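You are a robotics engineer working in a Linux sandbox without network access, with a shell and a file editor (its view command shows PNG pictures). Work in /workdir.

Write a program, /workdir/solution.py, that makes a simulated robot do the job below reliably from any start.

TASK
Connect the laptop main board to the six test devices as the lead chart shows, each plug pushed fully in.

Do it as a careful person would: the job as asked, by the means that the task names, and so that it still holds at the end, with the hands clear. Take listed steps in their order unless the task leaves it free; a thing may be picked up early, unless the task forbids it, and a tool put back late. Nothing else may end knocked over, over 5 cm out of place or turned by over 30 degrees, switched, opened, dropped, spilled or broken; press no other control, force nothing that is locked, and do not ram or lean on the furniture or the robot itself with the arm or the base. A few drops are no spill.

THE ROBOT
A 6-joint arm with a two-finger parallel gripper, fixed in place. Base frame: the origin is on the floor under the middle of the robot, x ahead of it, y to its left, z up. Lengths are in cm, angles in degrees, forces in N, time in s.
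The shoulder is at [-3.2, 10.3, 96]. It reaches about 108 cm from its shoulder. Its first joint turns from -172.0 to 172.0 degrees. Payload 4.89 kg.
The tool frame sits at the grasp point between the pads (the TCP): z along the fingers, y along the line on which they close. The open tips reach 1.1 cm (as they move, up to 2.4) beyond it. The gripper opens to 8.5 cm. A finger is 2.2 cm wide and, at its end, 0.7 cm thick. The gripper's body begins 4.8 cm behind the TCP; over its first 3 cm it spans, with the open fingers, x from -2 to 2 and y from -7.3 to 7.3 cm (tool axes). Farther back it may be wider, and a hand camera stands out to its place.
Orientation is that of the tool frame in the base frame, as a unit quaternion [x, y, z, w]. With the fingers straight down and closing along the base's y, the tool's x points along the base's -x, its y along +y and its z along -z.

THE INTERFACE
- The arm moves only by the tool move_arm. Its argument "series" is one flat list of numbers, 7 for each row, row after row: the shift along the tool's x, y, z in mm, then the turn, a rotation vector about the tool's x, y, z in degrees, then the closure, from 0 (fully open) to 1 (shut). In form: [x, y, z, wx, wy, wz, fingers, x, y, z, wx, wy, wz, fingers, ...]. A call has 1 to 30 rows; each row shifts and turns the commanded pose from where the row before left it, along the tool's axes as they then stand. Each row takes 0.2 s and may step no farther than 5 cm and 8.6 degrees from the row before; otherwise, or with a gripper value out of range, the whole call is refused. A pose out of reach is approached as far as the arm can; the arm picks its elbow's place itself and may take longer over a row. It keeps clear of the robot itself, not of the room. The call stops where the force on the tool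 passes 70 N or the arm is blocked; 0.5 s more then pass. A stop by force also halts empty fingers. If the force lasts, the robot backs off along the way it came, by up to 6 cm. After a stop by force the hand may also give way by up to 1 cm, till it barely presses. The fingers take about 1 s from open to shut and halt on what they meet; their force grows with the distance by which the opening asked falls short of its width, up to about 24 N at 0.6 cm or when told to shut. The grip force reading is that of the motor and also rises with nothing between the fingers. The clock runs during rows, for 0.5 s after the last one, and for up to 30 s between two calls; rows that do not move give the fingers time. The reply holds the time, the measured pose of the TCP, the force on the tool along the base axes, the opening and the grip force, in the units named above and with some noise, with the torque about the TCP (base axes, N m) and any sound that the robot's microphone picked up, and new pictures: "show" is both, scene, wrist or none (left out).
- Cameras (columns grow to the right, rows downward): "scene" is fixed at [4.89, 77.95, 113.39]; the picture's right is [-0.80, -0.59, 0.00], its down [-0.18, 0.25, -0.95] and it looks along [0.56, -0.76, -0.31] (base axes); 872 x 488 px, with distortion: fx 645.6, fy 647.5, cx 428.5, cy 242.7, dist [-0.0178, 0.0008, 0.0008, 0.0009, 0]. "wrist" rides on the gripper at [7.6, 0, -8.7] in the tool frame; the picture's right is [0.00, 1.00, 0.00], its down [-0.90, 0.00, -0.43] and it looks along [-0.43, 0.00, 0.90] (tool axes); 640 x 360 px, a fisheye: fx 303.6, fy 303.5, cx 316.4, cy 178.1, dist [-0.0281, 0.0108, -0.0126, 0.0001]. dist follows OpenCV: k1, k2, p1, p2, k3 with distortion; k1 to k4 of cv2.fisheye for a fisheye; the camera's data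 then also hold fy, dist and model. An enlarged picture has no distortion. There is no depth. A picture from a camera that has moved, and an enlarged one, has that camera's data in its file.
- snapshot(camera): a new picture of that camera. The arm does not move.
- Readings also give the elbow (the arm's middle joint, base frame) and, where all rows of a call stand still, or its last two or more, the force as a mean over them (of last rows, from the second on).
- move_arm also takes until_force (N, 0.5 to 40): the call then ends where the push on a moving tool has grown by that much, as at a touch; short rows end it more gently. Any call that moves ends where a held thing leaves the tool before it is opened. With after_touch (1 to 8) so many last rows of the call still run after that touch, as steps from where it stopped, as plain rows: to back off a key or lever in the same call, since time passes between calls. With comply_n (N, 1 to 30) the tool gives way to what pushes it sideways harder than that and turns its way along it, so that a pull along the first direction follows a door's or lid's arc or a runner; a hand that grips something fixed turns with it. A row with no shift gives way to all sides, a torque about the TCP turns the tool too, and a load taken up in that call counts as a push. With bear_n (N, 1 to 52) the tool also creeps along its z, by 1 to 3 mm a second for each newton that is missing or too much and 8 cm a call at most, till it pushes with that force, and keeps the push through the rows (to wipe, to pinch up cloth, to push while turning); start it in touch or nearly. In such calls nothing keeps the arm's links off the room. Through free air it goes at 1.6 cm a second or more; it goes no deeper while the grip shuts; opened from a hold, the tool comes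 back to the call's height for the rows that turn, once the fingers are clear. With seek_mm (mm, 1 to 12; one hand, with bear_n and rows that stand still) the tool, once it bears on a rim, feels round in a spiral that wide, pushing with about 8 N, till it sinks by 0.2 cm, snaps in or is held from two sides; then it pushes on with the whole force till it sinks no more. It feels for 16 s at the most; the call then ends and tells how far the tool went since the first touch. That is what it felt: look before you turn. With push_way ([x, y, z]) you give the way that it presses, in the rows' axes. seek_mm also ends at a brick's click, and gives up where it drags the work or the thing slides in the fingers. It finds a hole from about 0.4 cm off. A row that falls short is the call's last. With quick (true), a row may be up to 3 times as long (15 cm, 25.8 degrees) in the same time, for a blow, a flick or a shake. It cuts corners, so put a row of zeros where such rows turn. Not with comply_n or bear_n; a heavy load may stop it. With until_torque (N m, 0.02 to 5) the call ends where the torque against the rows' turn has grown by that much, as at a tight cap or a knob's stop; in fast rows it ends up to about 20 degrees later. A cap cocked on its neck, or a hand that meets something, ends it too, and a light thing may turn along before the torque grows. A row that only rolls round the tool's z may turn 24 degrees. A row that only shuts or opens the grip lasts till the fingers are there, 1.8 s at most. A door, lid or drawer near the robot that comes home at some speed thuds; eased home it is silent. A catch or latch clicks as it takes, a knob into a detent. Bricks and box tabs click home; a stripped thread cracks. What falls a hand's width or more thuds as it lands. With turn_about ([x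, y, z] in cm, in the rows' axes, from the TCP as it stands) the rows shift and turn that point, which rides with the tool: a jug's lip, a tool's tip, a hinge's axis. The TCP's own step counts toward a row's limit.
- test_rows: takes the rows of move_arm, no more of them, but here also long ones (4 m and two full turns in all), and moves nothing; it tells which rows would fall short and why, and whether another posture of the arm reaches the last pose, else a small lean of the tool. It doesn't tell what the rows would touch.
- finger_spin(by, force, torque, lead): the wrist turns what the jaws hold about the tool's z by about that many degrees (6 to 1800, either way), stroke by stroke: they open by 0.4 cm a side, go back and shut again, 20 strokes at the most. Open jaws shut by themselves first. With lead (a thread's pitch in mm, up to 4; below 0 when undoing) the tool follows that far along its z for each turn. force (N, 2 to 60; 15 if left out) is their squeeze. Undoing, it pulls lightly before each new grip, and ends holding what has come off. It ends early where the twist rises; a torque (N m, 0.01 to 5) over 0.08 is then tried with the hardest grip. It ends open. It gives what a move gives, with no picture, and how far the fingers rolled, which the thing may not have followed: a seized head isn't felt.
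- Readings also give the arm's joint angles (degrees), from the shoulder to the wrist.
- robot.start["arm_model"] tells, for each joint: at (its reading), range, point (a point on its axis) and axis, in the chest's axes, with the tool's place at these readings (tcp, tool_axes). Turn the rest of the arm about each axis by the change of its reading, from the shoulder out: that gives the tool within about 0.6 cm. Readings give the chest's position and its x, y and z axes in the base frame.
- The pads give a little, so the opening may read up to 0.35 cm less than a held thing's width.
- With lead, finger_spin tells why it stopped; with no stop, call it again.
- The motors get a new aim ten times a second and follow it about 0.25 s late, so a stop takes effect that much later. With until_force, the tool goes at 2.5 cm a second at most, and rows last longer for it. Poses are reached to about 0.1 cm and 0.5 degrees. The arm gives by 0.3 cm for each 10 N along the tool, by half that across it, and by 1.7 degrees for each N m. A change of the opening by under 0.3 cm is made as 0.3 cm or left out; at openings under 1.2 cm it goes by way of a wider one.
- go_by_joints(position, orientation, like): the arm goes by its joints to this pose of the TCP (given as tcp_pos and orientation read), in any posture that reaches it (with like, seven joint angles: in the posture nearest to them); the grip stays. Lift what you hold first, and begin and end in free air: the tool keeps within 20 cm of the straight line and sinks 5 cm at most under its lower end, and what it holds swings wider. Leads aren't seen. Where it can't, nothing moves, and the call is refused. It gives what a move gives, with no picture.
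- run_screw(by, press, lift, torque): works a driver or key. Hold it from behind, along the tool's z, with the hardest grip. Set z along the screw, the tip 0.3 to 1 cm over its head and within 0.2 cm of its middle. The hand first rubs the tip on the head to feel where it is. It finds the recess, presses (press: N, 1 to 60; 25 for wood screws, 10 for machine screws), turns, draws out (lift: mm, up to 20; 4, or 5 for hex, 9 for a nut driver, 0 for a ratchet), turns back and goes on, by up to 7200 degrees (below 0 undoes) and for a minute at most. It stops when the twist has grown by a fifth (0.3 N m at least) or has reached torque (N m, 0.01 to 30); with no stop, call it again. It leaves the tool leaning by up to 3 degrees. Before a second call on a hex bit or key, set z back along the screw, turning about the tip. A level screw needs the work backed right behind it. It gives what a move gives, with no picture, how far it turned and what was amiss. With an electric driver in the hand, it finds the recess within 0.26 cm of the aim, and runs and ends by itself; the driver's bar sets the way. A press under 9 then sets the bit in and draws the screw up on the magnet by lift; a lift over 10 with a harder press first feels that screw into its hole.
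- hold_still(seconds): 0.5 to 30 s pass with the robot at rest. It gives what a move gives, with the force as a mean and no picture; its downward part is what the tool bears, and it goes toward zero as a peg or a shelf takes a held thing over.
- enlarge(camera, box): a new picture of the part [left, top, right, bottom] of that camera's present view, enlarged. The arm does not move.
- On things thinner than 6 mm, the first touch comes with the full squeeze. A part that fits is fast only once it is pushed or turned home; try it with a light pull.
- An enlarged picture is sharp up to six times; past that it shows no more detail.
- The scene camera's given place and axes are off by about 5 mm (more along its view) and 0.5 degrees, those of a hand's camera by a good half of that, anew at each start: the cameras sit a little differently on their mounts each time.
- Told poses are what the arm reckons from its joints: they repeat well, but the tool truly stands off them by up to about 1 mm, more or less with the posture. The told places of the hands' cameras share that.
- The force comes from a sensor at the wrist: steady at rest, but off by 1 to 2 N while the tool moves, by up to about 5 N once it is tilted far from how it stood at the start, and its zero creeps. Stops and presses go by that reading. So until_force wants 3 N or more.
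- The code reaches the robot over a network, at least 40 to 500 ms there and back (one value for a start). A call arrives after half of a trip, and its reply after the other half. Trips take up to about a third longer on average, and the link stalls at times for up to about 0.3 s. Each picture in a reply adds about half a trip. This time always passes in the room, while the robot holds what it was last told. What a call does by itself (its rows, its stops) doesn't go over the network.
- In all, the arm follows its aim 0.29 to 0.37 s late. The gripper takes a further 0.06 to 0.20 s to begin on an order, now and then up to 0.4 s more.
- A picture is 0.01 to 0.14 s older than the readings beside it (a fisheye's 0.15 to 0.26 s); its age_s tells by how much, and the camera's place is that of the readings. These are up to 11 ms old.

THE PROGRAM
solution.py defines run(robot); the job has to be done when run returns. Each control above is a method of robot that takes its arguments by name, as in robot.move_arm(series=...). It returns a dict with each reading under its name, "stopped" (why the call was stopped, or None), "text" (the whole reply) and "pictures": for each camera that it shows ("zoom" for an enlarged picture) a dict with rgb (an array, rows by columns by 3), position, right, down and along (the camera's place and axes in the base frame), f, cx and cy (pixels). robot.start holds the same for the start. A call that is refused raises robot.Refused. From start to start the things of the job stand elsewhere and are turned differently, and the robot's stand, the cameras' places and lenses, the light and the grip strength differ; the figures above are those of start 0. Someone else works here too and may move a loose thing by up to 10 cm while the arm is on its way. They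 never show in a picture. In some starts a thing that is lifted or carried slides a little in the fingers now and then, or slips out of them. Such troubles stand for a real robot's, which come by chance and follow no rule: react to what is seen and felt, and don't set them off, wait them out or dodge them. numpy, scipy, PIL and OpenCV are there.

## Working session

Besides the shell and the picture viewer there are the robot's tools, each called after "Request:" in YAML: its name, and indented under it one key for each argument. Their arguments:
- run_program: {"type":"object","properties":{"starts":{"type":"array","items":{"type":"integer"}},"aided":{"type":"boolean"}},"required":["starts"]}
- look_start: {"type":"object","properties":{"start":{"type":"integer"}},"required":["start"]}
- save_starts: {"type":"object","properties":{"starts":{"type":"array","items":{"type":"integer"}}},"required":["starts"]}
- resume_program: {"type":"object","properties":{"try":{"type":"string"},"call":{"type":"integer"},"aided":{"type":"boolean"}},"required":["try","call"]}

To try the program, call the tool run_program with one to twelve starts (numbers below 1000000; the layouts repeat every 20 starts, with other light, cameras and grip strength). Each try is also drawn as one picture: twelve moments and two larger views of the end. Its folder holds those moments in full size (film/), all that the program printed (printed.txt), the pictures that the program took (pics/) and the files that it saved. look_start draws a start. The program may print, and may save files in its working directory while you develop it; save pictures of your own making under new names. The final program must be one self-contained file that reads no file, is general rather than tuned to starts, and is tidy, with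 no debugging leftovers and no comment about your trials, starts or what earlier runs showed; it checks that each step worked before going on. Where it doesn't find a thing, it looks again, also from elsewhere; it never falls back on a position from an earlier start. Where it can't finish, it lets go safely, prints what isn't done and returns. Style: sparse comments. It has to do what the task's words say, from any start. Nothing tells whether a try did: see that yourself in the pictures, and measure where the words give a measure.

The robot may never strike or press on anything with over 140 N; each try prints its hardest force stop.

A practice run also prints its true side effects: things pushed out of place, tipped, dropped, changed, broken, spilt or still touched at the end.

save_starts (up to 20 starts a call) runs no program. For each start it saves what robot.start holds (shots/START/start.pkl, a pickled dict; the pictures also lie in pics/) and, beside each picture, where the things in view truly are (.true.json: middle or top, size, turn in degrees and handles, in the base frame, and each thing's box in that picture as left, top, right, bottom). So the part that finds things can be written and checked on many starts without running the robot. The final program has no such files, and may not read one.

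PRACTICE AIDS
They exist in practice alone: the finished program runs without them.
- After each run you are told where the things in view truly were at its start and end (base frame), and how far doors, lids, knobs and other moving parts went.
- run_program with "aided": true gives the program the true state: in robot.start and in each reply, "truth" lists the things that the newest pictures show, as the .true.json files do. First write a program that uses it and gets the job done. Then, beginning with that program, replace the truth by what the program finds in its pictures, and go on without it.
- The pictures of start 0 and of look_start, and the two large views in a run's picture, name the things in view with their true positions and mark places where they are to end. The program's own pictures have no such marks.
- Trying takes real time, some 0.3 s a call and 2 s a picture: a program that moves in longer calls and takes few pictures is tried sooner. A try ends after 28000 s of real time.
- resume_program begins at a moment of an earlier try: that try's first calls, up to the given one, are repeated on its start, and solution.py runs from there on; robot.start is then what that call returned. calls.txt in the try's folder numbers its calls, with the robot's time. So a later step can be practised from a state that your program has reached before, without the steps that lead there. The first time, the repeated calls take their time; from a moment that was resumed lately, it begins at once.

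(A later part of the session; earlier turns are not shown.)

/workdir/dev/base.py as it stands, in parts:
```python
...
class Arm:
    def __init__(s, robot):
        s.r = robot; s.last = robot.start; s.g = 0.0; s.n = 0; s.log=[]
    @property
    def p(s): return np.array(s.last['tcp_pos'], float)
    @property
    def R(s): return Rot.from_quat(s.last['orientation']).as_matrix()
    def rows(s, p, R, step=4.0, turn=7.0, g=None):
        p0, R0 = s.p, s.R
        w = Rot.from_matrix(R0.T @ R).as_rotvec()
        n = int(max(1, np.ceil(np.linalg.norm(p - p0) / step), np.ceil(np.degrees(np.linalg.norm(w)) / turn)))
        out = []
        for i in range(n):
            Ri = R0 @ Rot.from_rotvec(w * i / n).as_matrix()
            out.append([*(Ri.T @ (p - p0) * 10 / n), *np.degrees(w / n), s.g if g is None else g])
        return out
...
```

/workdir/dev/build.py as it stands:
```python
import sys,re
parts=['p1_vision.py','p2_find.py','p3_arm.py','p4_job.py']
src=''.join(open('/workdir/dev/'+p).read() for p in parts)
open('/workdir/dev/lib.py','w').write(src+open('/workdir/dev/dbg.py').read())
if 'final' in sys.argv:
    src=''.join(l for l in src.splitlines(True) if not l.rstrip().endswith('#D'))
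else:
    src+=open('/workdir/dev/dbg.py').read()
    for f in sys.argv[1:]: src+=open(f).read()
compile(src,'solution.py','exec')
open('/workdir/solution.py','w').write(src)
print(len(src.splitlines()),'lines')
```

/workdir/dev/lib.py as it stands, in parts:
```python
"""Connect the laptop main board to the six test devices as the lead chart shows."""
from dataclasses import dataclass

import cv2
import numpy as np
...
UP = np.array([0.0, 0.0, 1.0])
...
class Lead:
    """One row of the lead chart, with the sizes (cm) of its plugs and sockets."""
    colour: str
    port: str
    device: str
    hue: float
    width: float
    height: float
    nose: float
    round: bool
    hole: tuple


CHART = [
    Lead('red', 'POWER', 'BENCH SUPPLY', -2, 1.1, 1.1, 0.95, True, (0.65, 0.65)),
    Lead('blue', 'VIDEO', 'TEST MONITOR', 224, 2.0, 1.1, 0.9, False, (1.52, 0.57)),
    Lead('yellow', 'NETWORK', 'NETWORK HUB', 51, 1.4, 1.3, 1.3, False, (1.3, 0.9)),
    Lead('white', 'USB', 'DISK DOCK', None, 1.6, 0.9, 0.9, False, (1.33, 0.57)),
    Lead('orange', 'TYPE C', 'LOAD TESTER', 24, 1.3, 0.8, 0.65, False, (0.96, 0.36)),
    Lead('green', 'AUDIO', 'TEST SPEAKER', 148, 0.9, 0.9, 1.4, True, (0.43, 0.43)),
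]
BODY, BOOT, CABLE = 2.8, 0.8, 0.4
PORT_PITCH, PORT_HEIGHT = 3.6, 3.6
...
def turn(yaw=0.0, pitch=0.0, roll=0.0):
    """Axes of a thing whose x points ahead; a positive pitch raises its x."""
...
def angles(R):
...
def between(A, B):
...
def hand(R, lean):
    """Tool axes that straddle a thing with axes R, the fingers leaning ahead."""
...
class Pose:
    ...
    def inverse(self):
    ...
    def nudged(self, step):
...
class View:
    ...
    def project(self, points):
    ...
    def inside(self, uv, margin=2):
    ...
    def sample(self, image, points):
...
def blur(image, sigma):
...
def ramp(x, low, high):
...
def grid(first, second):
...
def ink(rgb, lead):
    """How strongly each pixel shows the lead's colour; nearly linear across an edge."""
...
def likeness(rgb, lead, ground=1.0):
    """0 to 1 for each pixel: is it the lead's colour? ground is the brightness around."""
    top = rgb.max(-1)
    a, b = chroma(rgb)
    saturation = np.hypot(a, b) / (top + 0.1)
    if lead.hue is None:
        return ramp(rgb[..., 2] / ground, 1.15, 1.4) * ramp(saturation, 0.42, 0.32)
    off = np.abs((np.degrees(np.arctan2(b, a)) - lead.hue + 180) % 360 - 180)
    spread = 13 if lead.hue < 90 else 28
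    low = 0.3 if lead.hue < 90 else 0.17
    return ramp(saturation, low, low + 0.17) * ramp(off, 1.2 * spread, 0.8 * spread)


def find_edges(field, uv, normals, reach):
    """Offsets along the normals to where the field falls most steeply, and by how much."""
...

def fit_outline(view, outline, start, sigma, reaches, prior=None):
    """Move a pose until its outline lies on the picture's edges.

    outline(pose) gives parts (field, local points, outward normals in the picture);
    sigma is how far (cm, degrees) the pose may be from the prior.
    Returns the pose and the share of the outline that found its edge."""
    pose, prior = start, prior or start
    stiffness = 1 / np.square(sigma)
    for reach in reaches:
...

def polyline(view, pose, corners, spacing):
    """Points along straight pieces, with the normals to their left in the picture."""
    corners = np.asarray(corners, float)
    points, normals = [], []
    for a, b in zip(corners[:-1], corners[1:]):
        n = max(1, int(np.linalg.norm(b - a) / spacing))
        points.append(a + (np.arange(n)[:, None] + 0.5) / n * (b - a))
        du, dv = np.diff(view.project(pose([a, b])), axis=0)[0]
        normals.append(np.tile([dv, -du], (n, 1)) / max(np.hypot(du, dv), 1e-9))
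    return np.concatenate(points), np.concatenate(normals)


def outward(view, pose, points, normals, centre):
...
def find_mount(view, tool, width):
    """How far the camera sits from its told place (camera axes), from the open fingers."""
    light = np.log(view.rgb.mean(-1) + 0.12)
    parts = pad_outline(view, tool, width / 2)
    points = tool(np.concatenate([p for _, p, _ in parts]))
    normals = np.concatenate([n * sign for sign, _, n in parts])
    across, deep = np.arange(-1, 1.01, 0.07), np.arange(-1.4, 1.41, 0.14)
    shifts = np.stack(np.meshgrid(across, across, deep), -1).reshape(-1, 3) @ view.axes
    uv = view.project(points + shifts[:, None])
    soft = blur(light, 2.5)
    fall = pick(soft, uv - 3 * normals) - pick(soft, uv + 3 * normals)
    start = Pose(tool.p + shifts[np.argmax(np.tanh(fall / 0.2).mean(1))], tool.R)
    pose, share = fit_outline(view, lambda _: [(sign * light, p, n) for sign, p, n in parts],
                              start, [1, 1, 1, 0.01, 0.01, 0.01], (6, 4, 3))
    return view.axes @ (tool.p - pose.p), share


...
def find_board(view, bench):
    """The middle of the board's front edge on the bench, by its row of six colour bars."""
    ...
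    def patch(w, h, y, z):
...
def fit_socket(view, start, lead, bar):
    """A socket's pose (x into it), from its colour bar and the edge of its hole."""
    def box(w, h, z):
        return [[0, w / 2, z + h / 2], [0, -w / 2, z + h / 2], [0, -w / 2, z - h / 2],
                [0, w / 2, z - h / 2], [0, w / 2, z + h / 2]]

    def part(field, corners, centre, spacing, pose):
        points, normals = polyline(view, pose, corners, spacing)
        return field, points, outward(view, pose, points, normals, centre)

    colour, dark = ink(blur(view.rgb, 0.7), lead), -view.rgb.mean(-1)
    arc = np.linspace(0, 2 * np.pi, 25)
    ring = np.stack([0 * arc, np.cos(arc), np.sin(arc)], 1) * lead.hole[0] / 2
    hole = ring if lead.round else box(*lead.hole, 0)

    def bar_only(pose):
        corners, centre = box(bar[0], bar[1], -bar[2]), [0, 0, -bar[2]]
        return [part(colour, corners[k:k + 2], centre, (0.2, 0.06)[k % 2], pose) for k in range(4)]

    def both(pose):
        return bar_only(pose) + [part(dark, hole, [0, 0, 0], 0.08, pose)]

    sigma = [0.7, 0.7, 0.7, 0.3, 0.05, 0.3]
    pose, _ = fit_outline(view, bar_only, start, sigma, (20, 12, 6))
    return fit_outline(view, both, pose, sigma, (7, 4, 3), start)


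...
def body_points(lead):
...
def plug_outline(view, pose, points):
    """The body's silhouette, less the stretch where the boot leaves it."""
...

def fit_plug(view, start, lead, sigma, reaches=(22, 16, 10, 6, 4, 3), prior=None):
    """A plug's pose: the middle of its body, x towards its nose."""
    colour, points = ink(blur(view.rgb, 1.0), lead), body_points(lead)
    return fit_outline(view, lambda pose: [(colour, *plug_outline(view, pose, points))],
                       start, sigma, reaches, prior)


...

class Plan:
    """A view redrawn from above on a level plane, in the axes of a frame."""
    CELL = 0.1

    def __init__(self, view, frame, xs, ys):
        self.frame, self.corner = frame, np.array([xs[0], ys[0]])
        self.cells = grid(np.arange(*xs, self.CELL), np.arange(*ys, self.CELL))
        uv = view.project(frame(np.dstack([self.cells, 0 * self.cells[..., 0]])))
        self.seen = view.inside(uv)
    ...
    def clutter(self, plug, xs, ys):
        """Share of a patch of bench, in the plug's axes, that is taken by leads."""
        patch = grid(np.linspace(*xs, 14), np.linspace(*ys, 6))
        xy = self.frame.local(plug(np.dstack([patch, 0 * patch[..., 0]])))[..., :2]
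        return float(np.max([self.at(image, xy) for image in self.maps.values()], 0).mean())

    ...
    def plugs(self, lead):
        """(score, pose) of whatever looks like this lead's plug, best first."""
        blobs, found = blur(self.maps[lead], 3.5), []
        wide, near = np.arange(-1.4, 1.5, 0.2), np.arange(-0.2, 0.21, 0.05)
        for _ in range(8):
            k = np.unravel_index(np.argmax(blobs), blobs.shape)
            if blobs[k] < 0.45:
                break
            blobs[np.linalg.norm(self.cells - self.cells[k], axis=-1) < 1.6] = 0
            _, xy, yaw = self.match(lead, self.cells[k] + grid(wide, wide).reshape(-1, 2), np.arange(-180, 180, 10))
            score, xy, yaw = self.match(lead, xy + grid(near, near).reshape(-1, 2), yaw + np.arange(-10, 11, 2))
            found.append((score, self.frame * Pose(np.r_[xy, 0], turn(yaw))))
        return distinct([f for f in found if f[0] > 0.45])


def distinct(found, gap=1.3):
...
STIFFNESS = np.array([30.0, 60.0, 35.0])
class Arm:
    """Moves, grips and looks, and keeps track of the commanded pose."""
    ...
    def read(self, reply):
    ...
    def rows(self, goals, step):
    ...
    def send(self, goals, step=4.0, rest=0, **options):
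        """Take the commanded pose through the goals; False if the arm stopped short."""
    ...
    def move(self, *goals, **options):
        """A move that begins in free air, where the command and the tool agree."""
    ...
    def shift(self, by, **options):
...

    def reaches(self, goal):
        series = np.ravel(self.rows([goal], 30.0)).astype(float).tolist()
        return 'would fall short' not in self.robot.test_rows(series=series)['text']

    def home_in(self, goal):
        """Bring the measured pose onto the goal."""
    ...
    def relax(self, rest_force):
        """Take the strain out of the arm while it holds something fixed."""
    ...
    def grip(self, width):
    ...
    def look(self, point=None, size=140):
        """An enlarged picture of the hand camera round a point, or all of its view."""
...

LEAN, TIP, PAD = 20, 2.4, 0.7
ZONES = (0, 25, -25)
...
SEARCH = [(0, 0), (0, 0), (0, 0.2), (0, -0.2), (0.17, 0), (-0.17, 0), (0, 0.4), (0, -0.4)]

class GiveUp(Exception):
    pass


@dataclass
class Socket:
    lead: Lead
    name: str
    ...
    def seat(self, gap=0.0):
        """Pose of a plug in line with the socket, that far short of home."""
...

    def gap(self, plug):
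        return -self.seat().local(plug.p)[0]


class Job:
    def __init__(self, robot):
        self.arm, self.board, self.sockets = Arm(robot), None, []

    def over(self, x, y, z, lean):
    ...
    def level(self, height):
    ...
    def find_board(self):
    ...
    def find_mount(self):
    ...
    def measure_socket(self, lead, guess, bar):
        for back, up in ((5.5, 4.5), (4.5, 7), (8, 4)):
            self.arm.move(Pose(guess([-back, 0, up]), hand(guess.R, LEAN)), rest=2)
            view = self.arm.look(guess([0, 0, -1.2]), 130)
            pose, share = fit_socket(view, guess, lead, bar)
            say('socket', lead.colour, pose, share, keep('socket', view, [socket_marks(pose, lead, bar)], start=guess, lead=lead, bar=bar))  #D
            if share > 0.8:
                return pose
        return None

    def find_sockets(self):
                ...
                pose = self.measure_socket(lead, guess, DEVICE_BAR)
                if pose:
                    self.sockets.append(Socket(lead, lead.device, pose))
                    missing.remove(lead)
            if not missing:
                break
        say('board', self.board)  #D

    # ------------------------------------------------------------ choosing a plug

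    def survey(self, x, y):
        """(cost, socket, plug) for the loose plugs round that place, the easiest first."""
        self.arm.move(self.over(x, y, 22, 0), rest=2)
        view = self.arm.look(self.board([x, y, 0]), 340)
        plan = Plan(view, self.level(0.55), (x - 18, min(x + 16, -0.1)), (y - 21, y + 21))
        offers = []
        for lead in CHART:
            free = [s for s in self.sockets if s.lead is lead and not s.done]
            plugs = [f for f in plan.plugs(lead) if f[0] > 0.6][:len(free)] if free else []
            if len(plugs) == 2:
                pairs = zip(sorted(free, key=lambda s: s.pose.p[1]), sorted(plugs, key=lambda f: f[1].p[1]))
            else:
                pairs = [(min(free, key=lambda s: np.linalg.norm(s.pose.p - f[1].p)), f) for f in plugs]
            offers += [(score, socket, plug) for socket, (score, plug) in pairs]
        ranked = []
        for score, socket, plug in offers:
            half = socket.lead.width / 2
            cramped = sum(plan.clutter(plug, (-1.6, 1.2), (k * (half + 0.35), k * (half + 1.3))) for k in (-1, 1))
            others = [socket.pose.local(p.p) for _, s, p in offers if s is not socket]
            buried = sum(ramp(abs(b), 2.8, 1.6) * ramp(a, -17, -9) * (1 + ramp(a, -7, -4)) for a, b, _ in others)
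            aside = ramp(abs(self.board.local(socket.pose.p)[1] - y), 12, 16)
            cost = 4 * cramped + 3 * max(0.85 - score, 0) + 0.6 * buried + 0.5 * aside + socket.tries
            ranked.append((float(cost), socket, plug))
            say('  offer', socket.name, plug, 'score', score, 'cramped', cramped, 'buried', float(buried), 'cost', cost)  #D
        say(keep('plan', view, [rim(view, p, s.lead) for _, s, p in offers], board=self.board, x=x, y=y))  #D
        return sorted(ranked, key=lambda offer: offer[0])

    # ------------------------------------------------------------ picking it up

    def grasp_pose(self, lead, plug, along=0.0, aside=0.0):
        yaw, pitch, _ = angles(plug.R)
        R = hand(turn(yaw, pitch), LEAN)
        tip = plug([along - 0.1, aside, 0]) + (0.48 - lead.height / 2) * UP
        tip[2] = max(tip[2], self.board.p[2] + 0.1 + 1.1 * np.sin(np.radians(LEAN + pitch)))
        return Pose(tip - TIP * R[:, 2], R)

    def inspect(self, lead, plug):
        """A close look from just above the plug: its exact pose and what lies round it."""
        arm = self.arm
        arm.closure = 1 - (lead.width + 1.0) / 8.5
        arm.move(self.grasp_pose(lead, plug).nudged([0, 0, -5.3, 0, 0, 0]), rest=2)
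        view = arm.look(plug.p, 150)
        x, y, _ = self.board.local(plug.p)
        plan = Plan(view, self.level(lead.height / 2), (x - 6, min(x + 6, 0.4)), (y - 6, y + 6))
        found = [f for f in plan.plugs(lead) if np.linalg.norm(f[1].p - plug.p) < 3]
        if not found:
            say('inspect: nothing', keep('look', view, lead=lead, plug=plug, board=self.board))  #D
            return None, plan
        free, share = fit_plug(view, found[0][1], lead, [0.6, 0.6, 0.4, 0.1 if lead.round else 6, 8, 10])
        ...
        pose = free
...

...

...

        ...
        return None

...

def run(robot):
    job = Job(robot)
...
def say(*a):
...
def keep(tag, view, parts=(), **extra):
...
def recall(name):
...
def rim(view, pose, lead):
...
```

View /workdir/v/a.png

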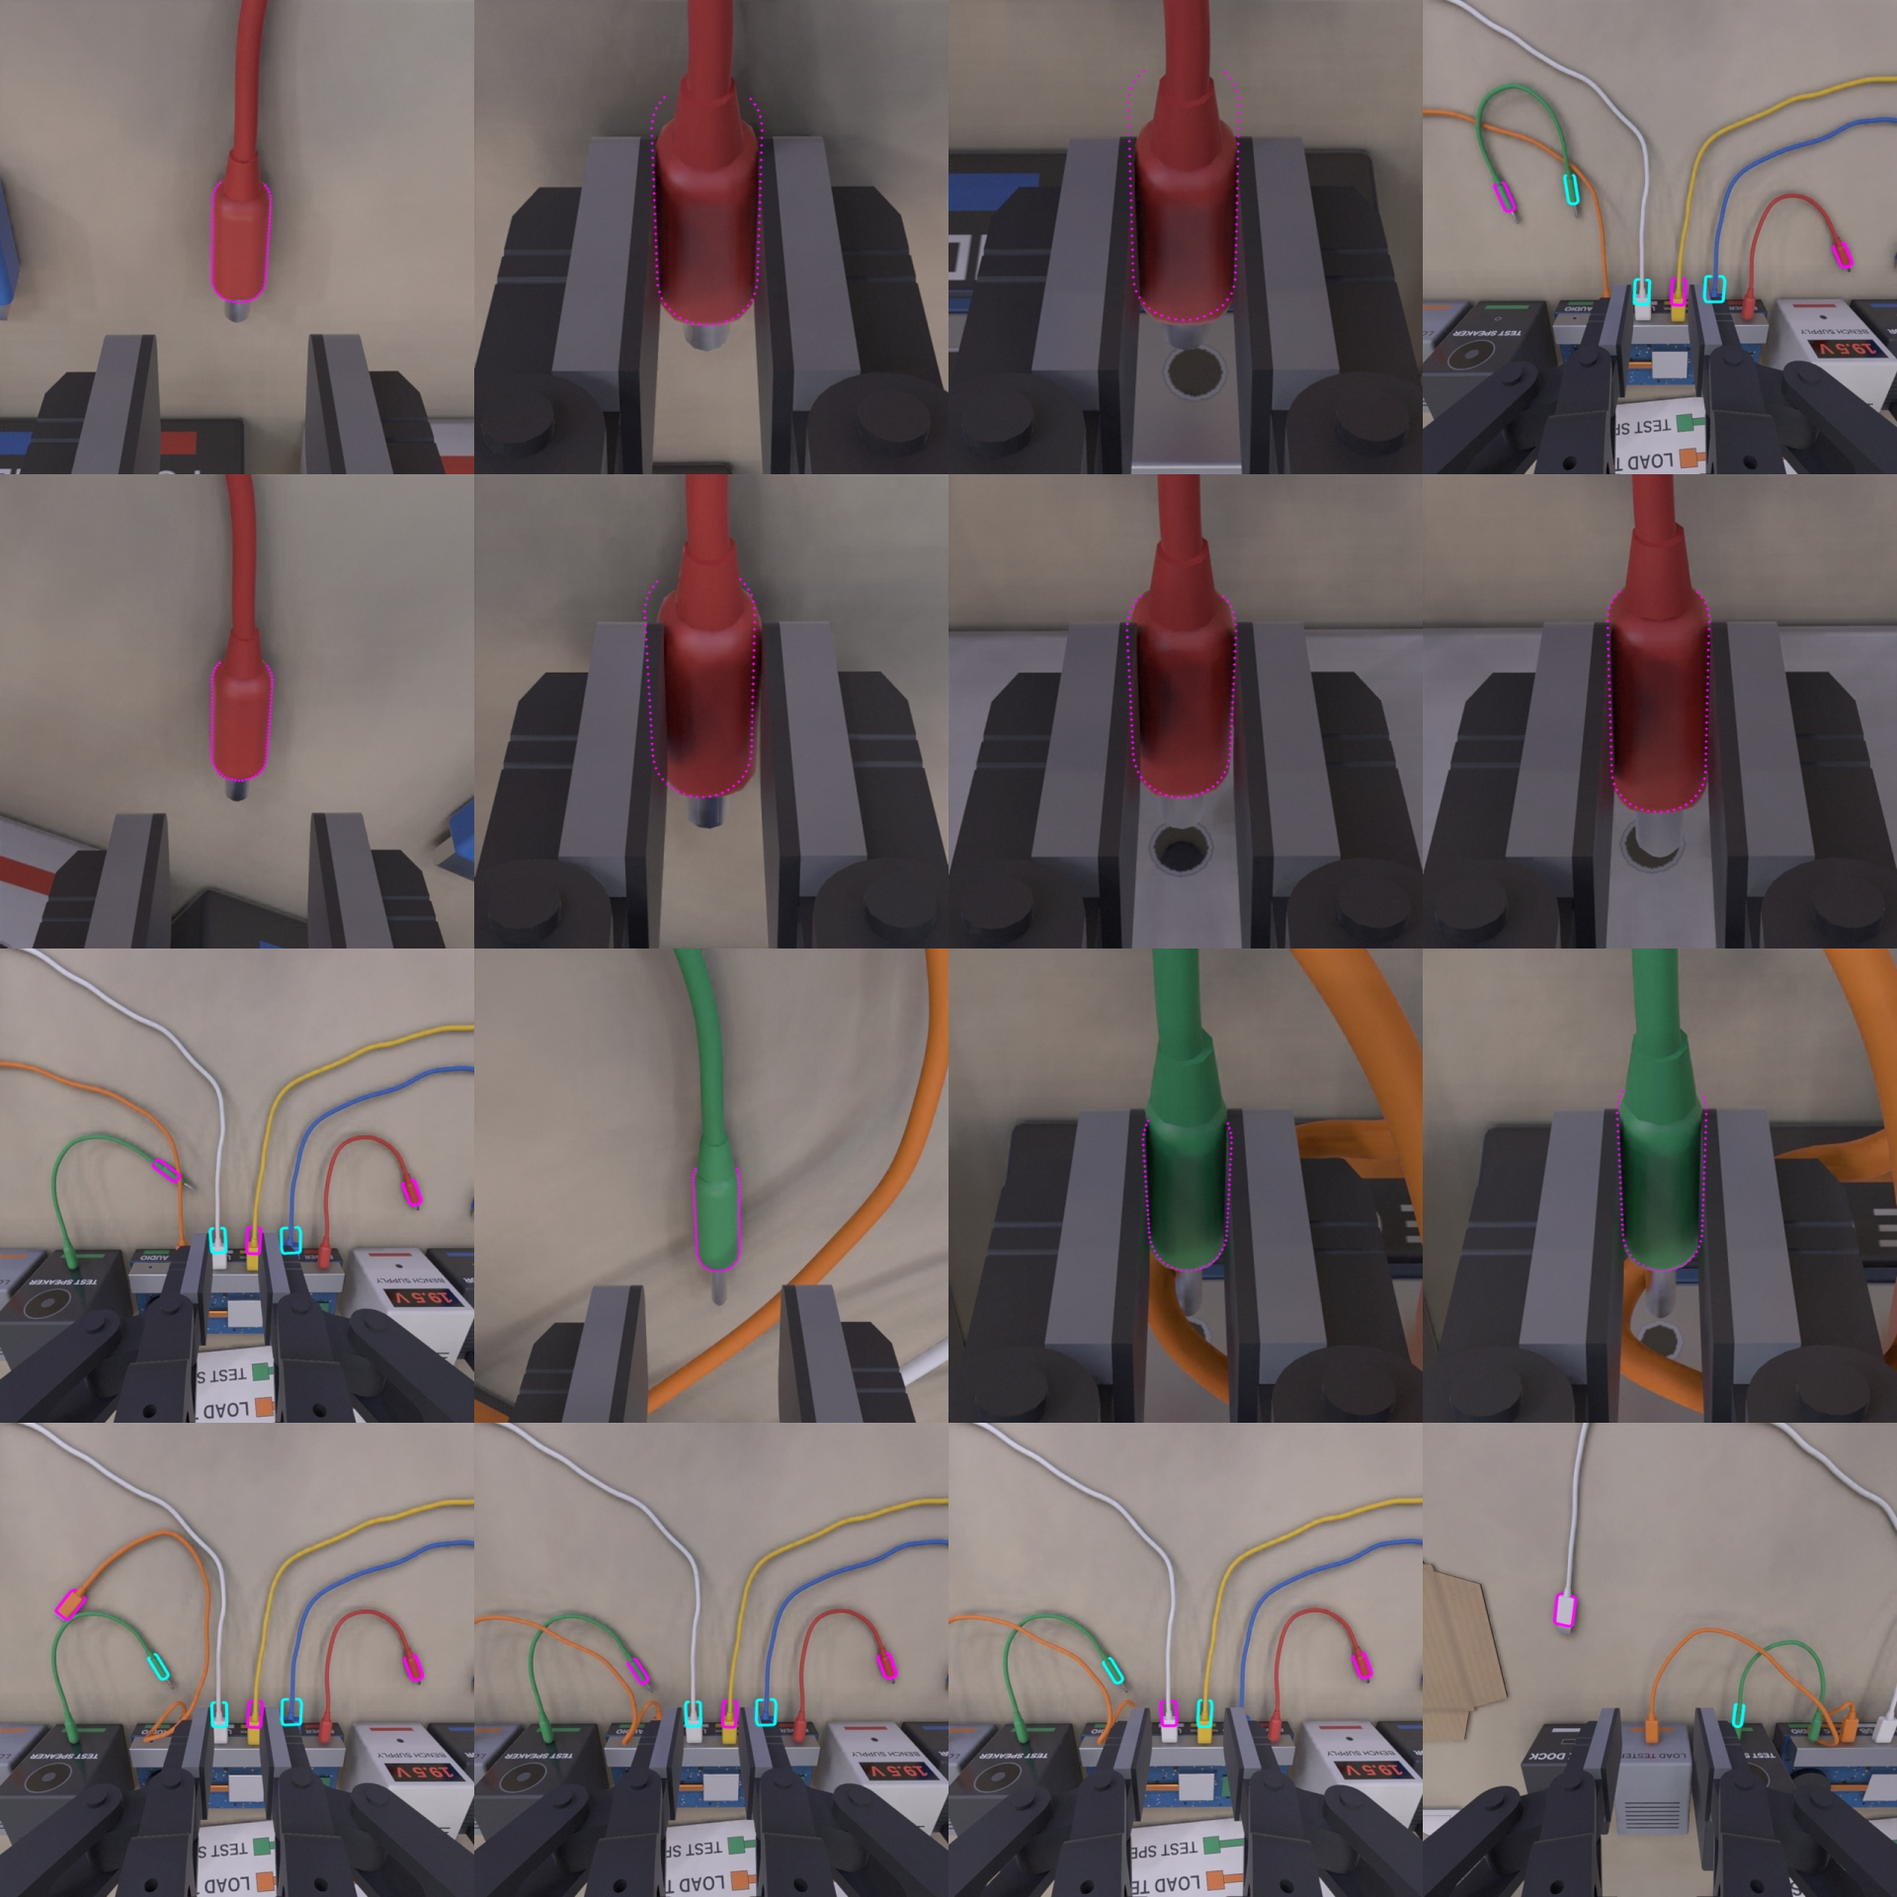

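```bash
cd /workdir; python3 - <<'E'
p='dev/p1_vision.py'; s=open(p).read()
a=s.index('def fit_outline'); b=s.index('def polyline')
s=s[:a]+'''def fit_outline(outline, start, sigma, reaches, prior=None):
    """Move a pose until its outline lies on the edges in the pictures.

    outline(pose) gives parts (view, field, local points, outward normals in the picture);
    sigma is how far (cm, degrees) the pose may be from the prior.
    Returns the pose and the share of the outline that found its edge."""
    pose, prior = start, prior or start
    stiffness = 1 / np.square(sigma)
    for reach in reaches:
        J, offsets, trust = [], [], []
        for view, field, local, normals in outline(pose):
            uv = view.project(pose(local))
            offset, fall = find_edges(blur(field, max(1.0, reach / 10)), uv, normals, reach)
            strong = ramp(fall / max(np.percentile(fall, 70), 1e-3), 0.1, 0.35) * (fall > 0.004)
            offsets.append(offset)
            trust.append(strong * view.inside(uv))
            J.append(np.stack([((view.project(pose.nudged(step)(local)) - uv) * normals).sum(1) / 0.01
                               for step in 0.01 * np.eye(6)], 1))
        J, offsets, trust = map(np.concatenate, (J, offsets, trust))
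        drift = np.r_[pose.local(prior.p), Rotation.from_matrix(pose.R.T @ prior.R).as_rotvec(degrees=True)]
        step, noise = np.zeros(6), max(0.8, reach / 5)
        for scale in noise * np.array([5, 3, 2, 1.5, 1.5, 1.5]):
            weight = trust / (1 + ((offsets - J @ step) / scale) ** 2) ** 2 * 25 / (len(trust) * noise ** 2)
            step = np.linalg.solve((J.T * weight) @ J + np.diag(stiffness),
                                   (J.T * weight) @ offsets + stiffness * drift)
        pose = pose.nudged(step)
    return pose, float(np.mean(trust * (np.abs(offsets - J @ step) < 2.0)))


'''+s[b:]
open(p,'w').write(s)

p='dev/p2_find.py'; s=open(p).read()
s=s.replace("fit_outline(view, lambda _: [(sign * light, p, n) for sign, p, n in parts],","fit_outline(lambda _: [(view, sign * light, p, n) for sign, p, n in parts],")
s=s.replace("return field, points, outward(view, pose, points, normals, centre)","return view, field, points, outward(view, pose, points, normals, centre)")
s=s.replace("fit_outline(view, bar_only","fit_outline(bar_only").replace("fit_outline(view, both","fit_outline(both")
a=s.index('def fit_plug'); b=s.index('class Plan')
s=s[:a]+'''def fit_plug(views, start, lead, sigma, reaches=(22, 16, 10, 6, 4, 3), prior=None):
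    """A plug's pose: the middle of its body, x towards its nose."""
    colours, points = [ink(blur(view.rgb, 1.0), lead) for view in views], body_points(lead)
    return fit_outline(lambda pose: [(view, colour, *plug_outline(view, pose, points))
                                     for view, colour in zip(views, colours)], start, sigma, reaches, prior)


def fit_held(view, tool, held, lead, sigma, reaches):
    """A plug's pose in the tool frame, from the edges that the pads leave free."""
    colour, points = ink(blur(view.rgb, 1.0), lead), body_points(lead)

    def outline(pose):
        local, normals = plug_outline(view, pose, points)
        free = (np.abs(normals[:, 0]) < 0.45) | (tool.local(pose(local))[:, 0] > 1.2)
        return [(view, colour, local[free], normals[free])]

    pose, share = fit_outline(outline, tool * held, sigma, reaches)
    return tool.inverse() * pose, share


def foreign(view, lead):
    """For each of the other leads, a map of where its colour shows."""
    rgb = blur(view.rgb, 1.5)
    return np.dstack([likeness(rgb, other) for other in CHART if other is not lead])


def taken(views, maps, points):
    """0 to 1 for each point in space: do all the views show the same other lead there?"""
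    seen = [np.stack([view.sample(m[..., k], points) for k in range(m.shape[2])], -1) for view, m in zip(views, maps)]
    return np.min(seen, 0).max(-1)


def block(xs, ys, zs, counts):
    axes = [np.linspace(*span, n) for span, n in zip((xs, ys, zs), counts)]
    return np.stack(np.meshgrid(*axes, indexing='ij'), -1).reshape(counts[0], -1, 3)


'''+s[b:]
s=s.replace('''        return distinct([f for f in found if f[0] > 0.45])''','''        ends = [[BODY / 2 + lead.nose, 0, 0], [-BODY / 2 - BOOT, 0, 0]]
        return distinct([f for f in found if f[0] > 0.45 and self.frame.local(f[1](ends))[:, 0].max() < 0.6])''')
s=s.replace('''        patch = grid(np.linspace(*xs, 14), np.linspace(*ys, 6))
        xy = self.frame.local(plug(np.dstack([patch, 0 * patch[..., 0]])))[..., :2]
''','''        xy = self.frame.local(plug(block(xs, ys, (0, 0), (14, 12, 1))))[..., :2]
''')
open(p,'w').write(s)

p='dev/p4_job.py'; s=open(p).read()
s=s.replace("LEAN, TIP, PAD = 20, 2.4, 0.7","TIP, PAD, HOVER = 2.4, 0.7, 5.3\n# Outermost points of the hand, with its fingers nearly shut, and of its camera.\nHAND = np.array([[x * a, y * b, z] for x, y, z in ((1.1, 2.2, 2.4), (1.4, 3.8, -1.5), (2, 6.5, -5), (3.8, 4.3, -8))\n                 for a in (-1, 1) for b in (-1, 1)] + [[10.5, 3, -7], [10.5, -3, -7]])")
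s=s.replace("hand(guess.R, LEAN)","hand(guess.R, 20)")
s=s.replace("self.arm, self.board, self.sockets = Arm(robot), None, []","self.arm, self.sockets = Arm(robot), []\n        self.board = self.plan = None")
s=s.replace('''class GiveUp(Exception):
    pass
''','''class GiveUp(Exception):
    pass


def backed(tool, by):
    return Pose(tool([0, 0, -by]), tool.R)
''')
s=s.replace('''    def gap(self, plug):''','''    @property
    def on_board(self):
        return self.name == self.lead.port

    def gap(self, plug):''')
a=s.index('    # ------------------------------------------------------------ choosing a plug')
s=s[:a]+'''    # ------------------------------------------------------------ choosing a plug

    def survey(self, x, y, least):
        """(socket, plug) for the loose plugs round that place, the easiest first."""
        self.arm.move(self.over(x, y, 22, 0), rest=2)
        view = self.arm.look(self.board([x, y, 0]), 340)
        self.plan = Plan(view, self.level(0.55), (x - 18, min(x + 16, -0.1)), (y - 21, y + 21))
        offers = []
        for lead in CHART:
            free = [s for s in self.sockets if s.lead is lead and not s.done]
            plugs = [f for f in self.plan.plugs(lead) if f[0] > least][:len(free)] if free else []
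            if len(plugs) == 2:
                pairs = zip(sorted(free, key=lambda s: s.pose.p[1]), sorted(plugs, key=lambda f: f[1].p[1]))
            else:
                pairs = [(min(free, key=lambda s: np.linalg.norm(s.pose.p - f[1].p)), f) for f in plugs]
            offers += [(score, socket, plug) for socket, (score, plug) in pairs]

        def cost(offer):
            score, socket, plug = offer
            half = socket.lead.width / 2
            cramped = sum(self.plan.clutter(plug, (-1.6, 1.2), (k * (half + 0.35), k * (half + 1.3))) for k in (-1, 1))
            # Once plugged in, a lead hangs over whatever lies in front of its socket.
            others = [(*socket.pose.local(p.p)[:2], s.lead.width / 2) for _, s, p in offers if s.lead is not socket.lead]
            buries = sum(ramp(abs(b) - w, 1.8, 0.8) * ramp(a, -19, -11) * (1 + ramp(a, -7, -4)) for a, b, w in others)
            say('  offer', socket.name, plug, 'score', score, 'cramped', cramped, 'buries', float(buries))  #D
            return 3 * cramped + 3 * max(0.85 - score, 0) + buries + 3 * (not socket.on_board) + socket.tries

        say(keep('plan', view, [rim(view, p, s.lead) for _, s, p in offers], board=self.board, x=x, y=y))  #D
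        return [offer[1:] for offer in sorted(offers, key=cost)]

    def free_spot(self, lead, near):
        """A clear patch of bench near a place, for a plug to lie on facing the sockets."""
        x, y, _ = self.board.local(near)
        spots = [Pose(self.board([a, np.clip(y + b, -36, 35), lead.height / 2]), self.board.R)
                 for a in np.arange(-16, -6.9, 1.5) for b in np.arange(-8, 8.1, 0.5)]
        return min(spots, key=lambda spot: self.plan.clutter(spot, (-2.5, 3), (-2.3, 2.3))
                   + 0.006 * np.linalg.norm(spot.p - near))

    # ------------------------------------------------------------ picking it up

    def straddle(self, lead, plug, lean, along=0.0, aside=0.0):
        """The tool's pose with the pads as deep beside the plug as the bench allows."""
        yaw, pitch, _ = angles(plug.R)
        R = hand(turn(yaw, pitch), lean)
        tip = plug([along - 0.1, aside, 0])
        lowest = max(tip[2] - lead.height / 2 - 0.2, self.board.p[2]) + 0.08
        tip[2] = lowest + 1.1 * abs(np.sin(np.radians(lean + pitch)))
        return Pose(tip - TIP * R[:, 2], R)

    def clear_of_rig(self, tool):
        x, y, z = self.board.local(tool(HAND)).T
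        return np.all((x < -0.3) | (z > np.where(np.abs(y) < 11.5, 6.5, 12.5)))

    def approach(self, socket, plug):
        """(lean, twist) of the hand that suits both the plug and its socket, or None."""
        toward = -np.sign(angles(self.board.R.T @ plug.R)[0])
        for twist in (0, 20, 40):
            for lean in (13, 20, 28):
                tool = self.straddle(socket.lead, Pose(plug.p, turn(toward * twist) @ plug.R), lean)
                home = Pose(socket.seat(-1.5).p + 2 * UP, hand(socket.pose.R, lean))
                if self.clear_of_rig(tool) and self.arm.reaches(backed(tool, HOVER), tool, home):
                    return lean, toward * twist
        return None

    def inspect(self, lead, plug, tool):
        """Two close looks, the last from right above: the plug's exact pose and the views."""
        arm, views = self.arm, []
        above = backed(tool, HOVER)
        side = tool.R[:, 1] * (-7 if tool.R[:, 1] @ self.board.R[:, 0] > 0 else 7)
        for pose in (Pose(above.p + side + UP, above.R), above):
            arm.move(pose, rest=2)
            views.append(arm.look(plug.p + 0.7 * UP, 170))
        x, y, _ = self.board.local(plug.p)
        plan = Plan(views[1], self.level(lead.height / 2), (x - 6, min(x + 6, 0.4)), (y - 6, y + 6))
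        starts = [f[1] for f in plan.plugs(lead) if np.linalg.norm(f[1].p - plug.p) < 3][:1] or [plug]
        sigma = [0.8, 0.8, 0.8, 0.1 if lead.round else 8, 10, 10]
        eye = views[1].origin - starts[0].p
        best, share = None, 0
        for rise in (0, 0.6, 1.3):
            fit = fit_plug(views, Pose(starts[0].p + eye * rise / eye[2], starts[0].R), lead, sigma)
            best, share = max((best, share), fit, key=lambda f: f[1])
            if share > 0.85:
                break
        say('inspect', starts[0], '->', best, share, *[keep('look', v, [rim(v, best or plug, lead)], lead=lead, plug=plug, board=self.board) for v in views])  #D
        return (best if share > 0.5 else None), views

    def finger_room(self, lead, plug, lean, views):
        """Shift along the plug and room on its two sides that keep other leads out of the grasp."""
        maps, edge = [foreign(view, lead) for view in views], lead.width / 2

        def fouling(along, room, side):
            tool = self.straddle(lead, plug, lean, along)

            def share(near, far, top):
                points = tool(block((-1.2, 1.2), (side * near, side * far), (TIP - top, TIP), (9, 5, 12)))
                return taken(views, maps, points).reshape(9, 5, 12).max(2).mean()

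            return share(edge + room, edge + room + PAD, 4.2) + 0.7 * share(edge + 0.05, edge + room, 4.2)

        costs = {key: fouling(*key) for key in product((0, -0.45), (0.5, 0.25), (1, -1))}
        choices = [(costs[along, left, 1] + costs[along, right, -1] + 0.1 * (abs(along) + 1 - left - right),
                    along, left, right) for along, left, right in product((0, -0.45), (0.5, 0.25), (0.5, 0.25))]
        say('  room', np.array(min(choices)), np.array(list(costs.values())))  #D
        return min(choices)[1:]

    def close_on(self, lead, plug, tool, opening):
        """Come down round the plug and grip it; returns its pose in the tool frame, or None."""
        arm = self.arm
        if abs(arm.width - opening) > 0.25:
            arm.grip(opening)
        arm.move(backed(tool, HOVER - 0.5), backed(tool, 1.8), step=1.5, rest=1)
        arm.shift(tool.p - arm.pose.p, step=0.45, until_force=10)
        say('  down', arm.pose.p - tool.p, arm.force, arm.width)  #D
        if arm.pose.p[2] - tool.p[2] < 0.4:
            arm.grip(0)
            say('  grip', arm.width, arm.reply['finger_force'], arm.force)  #D
            if abs(arm.width - lead.width) < 0.13:
                x, _, z = arm.pose.local(plug.p)
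                axis = plug.R[:, 0] @ arm.pose.R
                lean = np.degrees(np.arctan2(axis[2], np.hypot(axis[0], axis[1])))
                return Pose(np.array([x, 0, z]), hand(turn(), lean).T)
            arm.grip(opening)
        arm.move(backed(tool, HOVER), step=1.5)
        return None

    def snagged(self, view, lead, held, ahead):
        """Does another lead lie across the held plug, up to that far ahead of it?"""
        top = block((-BODY / 2, BODY / 2 + ahead), np.array([-1, 1]) * (lead.width / 2 - 0.15), (0.3, 0.3), (16, 7, 1))
        share = taken([view], [foreign(view, lead)], (self.arm.pose * held)(top)).mean()
        say('  snagged?', share)  #D
        return share > 0.12

    def pick_up(self, socket, plug):
        """Grip the plug so that it can be plugged in; returns its pose in the tool frame, or None."""
        arm, lead = self.arm, socket.lead
        way = self.approach(socket, plug)
        say('  approach', way)  #D
        if way is None:
            return None
        lean, twist = way
        arm.closure = 1 - (lead.width + 1.0) / 8.5
        plug, views = self.inspect(lead, plug, self.straddle(lead, Pose(plug.p, turn(twist) @ plug.R), lean))
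        if plug is None:
            return None
        along, left, right = (0, 1.3, 1.3) if twist else self.finger_room(lead, plug, lean, views)
        tool = self.straddle(lead, Pose(plug.p, turn(twist) @ plug.R), lean, along, (left - right) / 2)
        if not self.clear_of_rig(tool):
            return None
        held = self.close_on(lead, plug, tool, lead.width + left + right)
        if held is None:
            return None
        view = arm.look(plug.p, 120)
        seen, share = fit_held(view, arm.pose, held, lead, [0.5, 0.2, 0.5, 0.3, 8, 0.3], (16, 10, 6, 4, 3))  #D
        say('  at grip', held.inverse() * seen, share, keep('grip', view, [rim(view, arm.pose * seen, lead)], lead=lead, tool=arm.pose, held=held))  #D
        if twist or self.snagged(view, lead, held, 0):
            self.put_down(lead, held, 0.7)
            return None
        return held

    def carry(self, socket, held):
        """Draw the nose out from under other leads, lift the plug over them and bring it to the socket."""
        arm, lead = self.arm, socket.lead
        plug = arm.pose * held
        out = plug([-lead.nose - 0.7, 0, 0]) + 0.5 * UP
        x, y, z = self.board.local(out)
        overhead = any(s.done and abs(s.pose.local(out)[1]) < 3.0 for s in self.sockets)
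        x = min(x, -BODY / 2 - lead.nose - (4.0 if overhead else 1.0))
        front = socket.seat(lead.nose + 0.8)
        path = [Pose(out, plug.R), Pose(self.board([x, y, z]), plug.R),
                Pose(self.board([x, y, PORT_HEIGHT + 1.9]) - 0.8 * plug.R[:, 0], plug.R),
                Pose(front.p + 1.9 * UP, front.R), front]
        return arm.move(*(pose * held.inverse() for pose in path), step=1.5, rest=2)

    def put_down(self, lead, held, height):
        """Lay the plug on a clear patch, carrying it that high above the bench."""
        arm, plug = self.arm, self.arm.pose * held
        if arm.width > 0.3:
            spot = self.free_spot(lead, plug.p)
            say('  put down', spot)  #D
            lift = max(spot.p[2] + height - plug.p[2], 0) * UP
            path = [Pose(plug([-1.5, 0, 0]) + lift, plug.R), Pose(spot.p + height * UP, spot.R),
                    Pose(spot.p + 0.7 * UP, spot.R)]
            arm.move(*(pose * held.inverse() for pose in path), step=1.2)
            arm.shift(-0.6 * UP, step=0.3, until_force=6)
        self.let_go(lead)

    def let_go(self, lead):
        self.arm.grip(lead.width + 1.0)
        self.arm.move(backed(self.arm.pose, 2), backed(self.arm.pose, HOVER), step=1.5)

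    # ------------------------------------------------------------ plugging it in

    def push(self, socket, held):
        """Push straight ahead in short steps, yielding sideways.

        Returns whether the socket snapped shut and, if the nose met no hole, the gap there."""
        arm, way = self.arm, socket.pose.R[:, 0]
        rest_force, load, stride = arm.force, np.zeros(3), 0.45
        snapped, touch, entered = False, None, False
        for _ in range(20):
            arm.shift(way * stride + 0.4 * (load - (load @ way) * way) / STIFFNESS, step=0.25, rest=2)
            load, gap = arm.force - rest_force, socket.gap(arm.pose * held)
            push = -load @ way
            snapped = snapped or 'snap' in arm.reply['text']
            touch = gap if touch is None and push > 3.5 else touch
            entered = touch is not None and touch - gap > 0.16
            say('    push', socket.pose.local((arm.pose * held).p)[1:], gap, load, snapped, arm.width)  #D
            if push > (16 if snapped else 27 if entered else 17) or gap < -0.5 or arm.reply['stopped']:
                break
            stride = np.clip((21 - push) / 40, 0.16, 0.35)
        arm.relax(rest_force)
        say('    relaxed', arm.force - rest_force, socket.gap(arm.pose * held))  #D
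        return snapped, None if entered else touch

    def insert(self, socket, held):
        """Find the hole and push the plug home; returns whether it went, and where the plug is held."""
        arm, lead = self.arm, socket.lead
        for dy, dz in SEARCH:
            if abs(arm.width - lead.width) > 0.2:
                say('lost', arm.width)  #D
                break
            view = arm.look(arm.pose(held.p), 120)
            seen, share = fit_held(view, arm.pose, held, lead, [0.5, 0.2, 0.5, 0.3, 8, 0.3], (30, 16, 10, 6, 4, 3))
            say('  in hand', held.inverse() * seen, share, keep('hand', view, [rim(view, arm.pose * seen, lead)], lead=lead, tool=arm.pose, held=held, socket=socket.pose))  #D
            if self.snagged(view, lead, held, lead.nose + 0.5):
                break
            if not lead.round and share > 0.8 and (np.linalg.norm(seen.p - held.p) > 0.15 or between(seen.R, held.R) > 2):
                held = seen
                if not 8 < np.degrees(np.arcsin(held.R[2, 0])) < 38:
                    break
            arm.home_in(socket.seat(lead.nose + 0.25).nudged([0, dy, dz, 0, 0, 0]) * held.inverse())
            arm.send([], rest=2)
            snapped, touch = self.push(socket, held)
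            if snapped:
                return True, held
            arm.send([socket.seat(lead.nose + 0.8) * held.inverse()], step=0.4, rest=2)
            if touch is not None and abs(touch - lead.nose) > 0.1:
                # A picture leaves open how far along the line of sight the plug is; the touch tells.
                sight = held.p - arm.camera.p
                held = Pose(held.p + sight * (touch - lead.nose) / (sight @ held.R[:, 0]), held.R)
                say('  touch moved it', touch - lead.nose)  #D
        return False, held

    def check(self, socket):
        """How far the socket's plug stands short of home, or None if none is seen in it."""
        arm, lead = self.arm, socket.lead
        arm.move(Pose(socket.pose([-4.0, 0, 6.8]), hand(socket.pose.R, 20)), rest=2)
        view = arm.look(socket.seat().p, 120)
        sigma = [0.8, 0.1, 0.02, 0.5, 0.5, 0.5]
        fits = [fit_plug([view], socket.seat(gap), lead, sigma, (16, 10, 6, 4, 3)) for gap in (0, 0.35, 0.7)]
        pose, share = max(fits, key=lambda fit: fit[1])
        say('check', socket.name, socket.gap(pose), socket.seat().inverse() * pose, share, keep('check', view, [rim(view, pose, lead)], lead=lead, socket=socket.pose))  #D
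        return socket.gap(pose) if share > 0.4 else None

    def connect(self, socket, plug):
        say('=====', socket.name, socket.lead.colour, 't', self.arm.reply['time_s'])  #D
        socket.tries += 1
        held = self.pick_up(socket, plug)
        if held is None:
            return
        home = self.carry(socket, held)
        if home:
            home, held = self.insert(socket, held)
        if home:
            self.let_go(socket.lead)
            gap = self.check(socket)
            socket.done = gap is not None and gap < 0.15
        else:
            self.put_down(socket.lead, held, PORT_HEIGHT + 1.2)

    def work(self):
        self.find_board()
        self.find_mount()
        self.find_sockets()
        for patience, least in ((2, 0.6), (4, 0.5)):
            for y in ZONES:
                while any(not s.done and abs(self.board.local(s.pose.p)[1] - y) < 14 for s in self.sockets):
                    offers = [o for o in self.survey(-13, y, least) if o[0].tries < patience]
                    if not offers:
                        break
                    self.connect(*offers[0])
        self.arm.move(self.over(-15, 0, 22, 0))


'''+s[s.index('def run(robot)'):]
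open(p,'w').write(s)
p='dev/p3_arm.py'; s=open(p).read()
s=s.replace("def reaches(self, goal):","def reaches(self, *goals):").replace("self.rows([goal], 30.0)","self.rows(goals, 30.0)")
open(p,'w').write(s)
p='dev/p1_vision.py'; s=open(p).read()
s=s.replace("from dataclasses import dataclass\n","from dataclasses import dataclass\nfrom itertools import product\n")
open(p,'w').write(s)
E
python3 dev/build.py; python3 -m pyflakes solution.py 2>&1 | head; cat > /tmp/m.py <<'E'
import sys,glob,time; sys.path.insert(0,'dev')
from lib import *
for f in sorted(glob.glob('runs/011_start0/*_grip.pkl')+glob.glob('runs/011_start0/*_hand.pkl')):
    v,e=recall(f); lead=e['lead']
    top = block((-BODY / 2, BODY / 2 + (lead.nose+.5)*('hand' in f)), np.array([-1, 1]) * (lead.width / 2 - 0.15), (0.3, 0.3), (16, 7, 1))
    t=time.time()
    print(f[16:25],lead.colour[:3],f"{taken([v],[foreign(v,lead)],(e['tool']*e['held'])(top)).mean():.2f}",end=' | ')
v,e=recall('runs/011_start0/d071_plan.pkl'); t=time.time()
P=Plan(v,Pose(e['board']([0,0,.55]),e['board'].R),(-31,-.1),(-21,21)); print(time.time()-t)
for l in CHART: say(l.colour,*[x for f in P.plugs(l) for x in f])
print(time.time()-t)
E
python3 /tmp/m.py
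```

```text
1016 lines
python3.13: No module named pyflakes
d016_grip red 0.00 | d017_hand red 0.01 | d021_grip blu 0.00 | d022_hand blu 0.00 | d026_grip yel 0.00 | d027_hand yel 0.02 | d031_grip whi 0.10 | d032_hand whi 0.12 | d036_grip ora 0.00 | d037_hand ora 0.01 | d041_grip red 0.00 | d042_hand red 0.01 | d043_hand red 0.01 | d044_hand red 0.01 | d045_hand red 0.01 | d046_hand red 0.01 | d047_hand red 0.01 | d048_hand red 0.01 | d049_hand red 0.01 | d052_grip gre 0.00 | d053_hand gre 0.01 | d057_grip gre 0.00 | d058_hand gre 0.24 | d059_hand gre 0.12 | d060_hand gre 0.13 | d061_hand gre 0.14 | d062_hand gre 0.14 | d063_hand gre 0.12 | d064_hand gre 0.11 | d065_hand gre 0.14 | d068_grip ora 0.00 | d069_hand ora 0.01 | d082_grip gre 0.00 | d083_hand gre 0.21 | d084_hand gre 0.19 | d085_hand gre 0.24 | d089_grip red 0.00 | d090_hand red 0.02 | d104_grip red 0.00 | d105_hand red 0.01 | d106_hand red 0.01 | d107_hand red 0.01 | 0.054149627685546875
red 0.98 [61.84 25.26 74.54][30. -0.  0.]
blue 0.56 [56.29 13.71 74.54][168.  -0.   0.] 0.54 [50.39 24.01 74.54][-80.  -0.   0.] 0.53 [52.69 18.11 74.54][120.  -0.   0.] 0.51 [66.64 13.06 74.54][-2. -0.  0.]
yellow
white
orange 0.61 [67.24 -1.39 74.54][12. -0.  0.] 0.51 [61.69 -3.64 74.54][-150.   -0.    0.] 0.50 [ 57.34 -10.34  74.54][-122.   -0.    0.]
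green 0.98 [62.39 -0.59 74.54][26. -0.  0.] 0.59 [58.29 -2.79 74.54][-152.   -0.    0.] 0.50 [ 63.94 -11.94  74.54][-10.  -0.   0.]
0.6583895683288574
```

```bash
cd /workdir; python3 - <<'E'
p='dev/p1_vision.py'; s=open(p).read()
s=s.replace("    low = 0.3 if lead.hue < 90 else 0.17\n    return ramp(saturation, low, low + 0.17) * ramp(off","    return ramp(saturation / lead.saturation, 0.5, 0.75) * ramp(off")
s=s.replace("    hue: float\n","    hue: float\n    saturation: float\n")
for a,b in (("-2, 1.1","-2, 0.6, 1.1"),("224, 2.0","224, 0.62, 2.0"),("51, 1.4","51, 0.6, 1.4"),("None, 1.6","None, 0, 1.6"),("24, 1.3","24, 0.6, 1.3"),("148, 0.9","148, 0.42, 0.9")):
    assert a in s; s=s.replace(a,b)
open(p,'w').write(s)
p='dev/p4_job.py'; s=open(p).read()
s=s.replace("return share > 0.12","return share > 0.08").replace("((2, 0.6), (4, 0.5))","((2, 0.68), (4, 0.55))")
open(p,'w').write(s)
E
python3 dev/build.py; python3 /tmp/m.py | head -1; cat > /tmp/n.py <<'E'
import sys,glob,time; sys.path.insert(0,'dev')
from lib import *
for f in sorted(glob.glob('runs/009_*/*_board.pkl')):
    v,e=recall(f); say(f,*find_board(v,74))
E
python3 /tmp/n.py
```

```text
1016 lines
d016_grip red 0.00 | d017_hand red 0.00 | d021_grip blu 0.00 | d022_hand blu 0.00 | d026_grip yel 0.00 | d027_hand yel 0.00 | d031_grip whi 0.00 | d032_hand whi 0.00 | d036_grip ora 0.00 | d037_hand ora 0.00 | d041_grip red 0.00 | d042_hand red 0.00 | d043_hand red 0.00 | d044_hand red 0.00 | d045_hand red 0.00 | d046_hand red 0.00 | d047_hand red 0.00 | d048_hand red 0.00 | d049_hand red 0.00 | d052_grip gre 0.00 | d053_hand gre 0.00 | d057_grip gre 0.00 | d058_hand gre 0.23 | d059_hand gre 0.10 | d060_hand gre 0.13 | d061_hand gre 0.12 | d062_hand gre 0.13 | d063_hand gre 0.11 | d064_hand gre 0.10 | d065_hand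 gre 0.13 | d068_grip ora 0.00 | d069_hand ora 0.00 | d082_grip gre 0.00 | d083_hand gre 0.19 | d084_hand gre 0.19 | d085_hand gre 0.23 | d089_grip red 0.00 | d090_hand red 0.00 | d104_grip red 0.00 | d105_hand red 0.00 | d106_hand red 0.00 | d107_hand red 0.00 | 0.05401349067687988
runs/009_start0/d001_board.pkl 0.83 [69.  7. 74.][ 0. -0.  0.]
runs/009_start15/d001_board.pkl 0.92 [89.  16.8 74. ][ 0. -0.  0.]
runs/009_start16/d001_board.pkl 0.63 [74. 22. 74.][ 0. -0.  0.]
```

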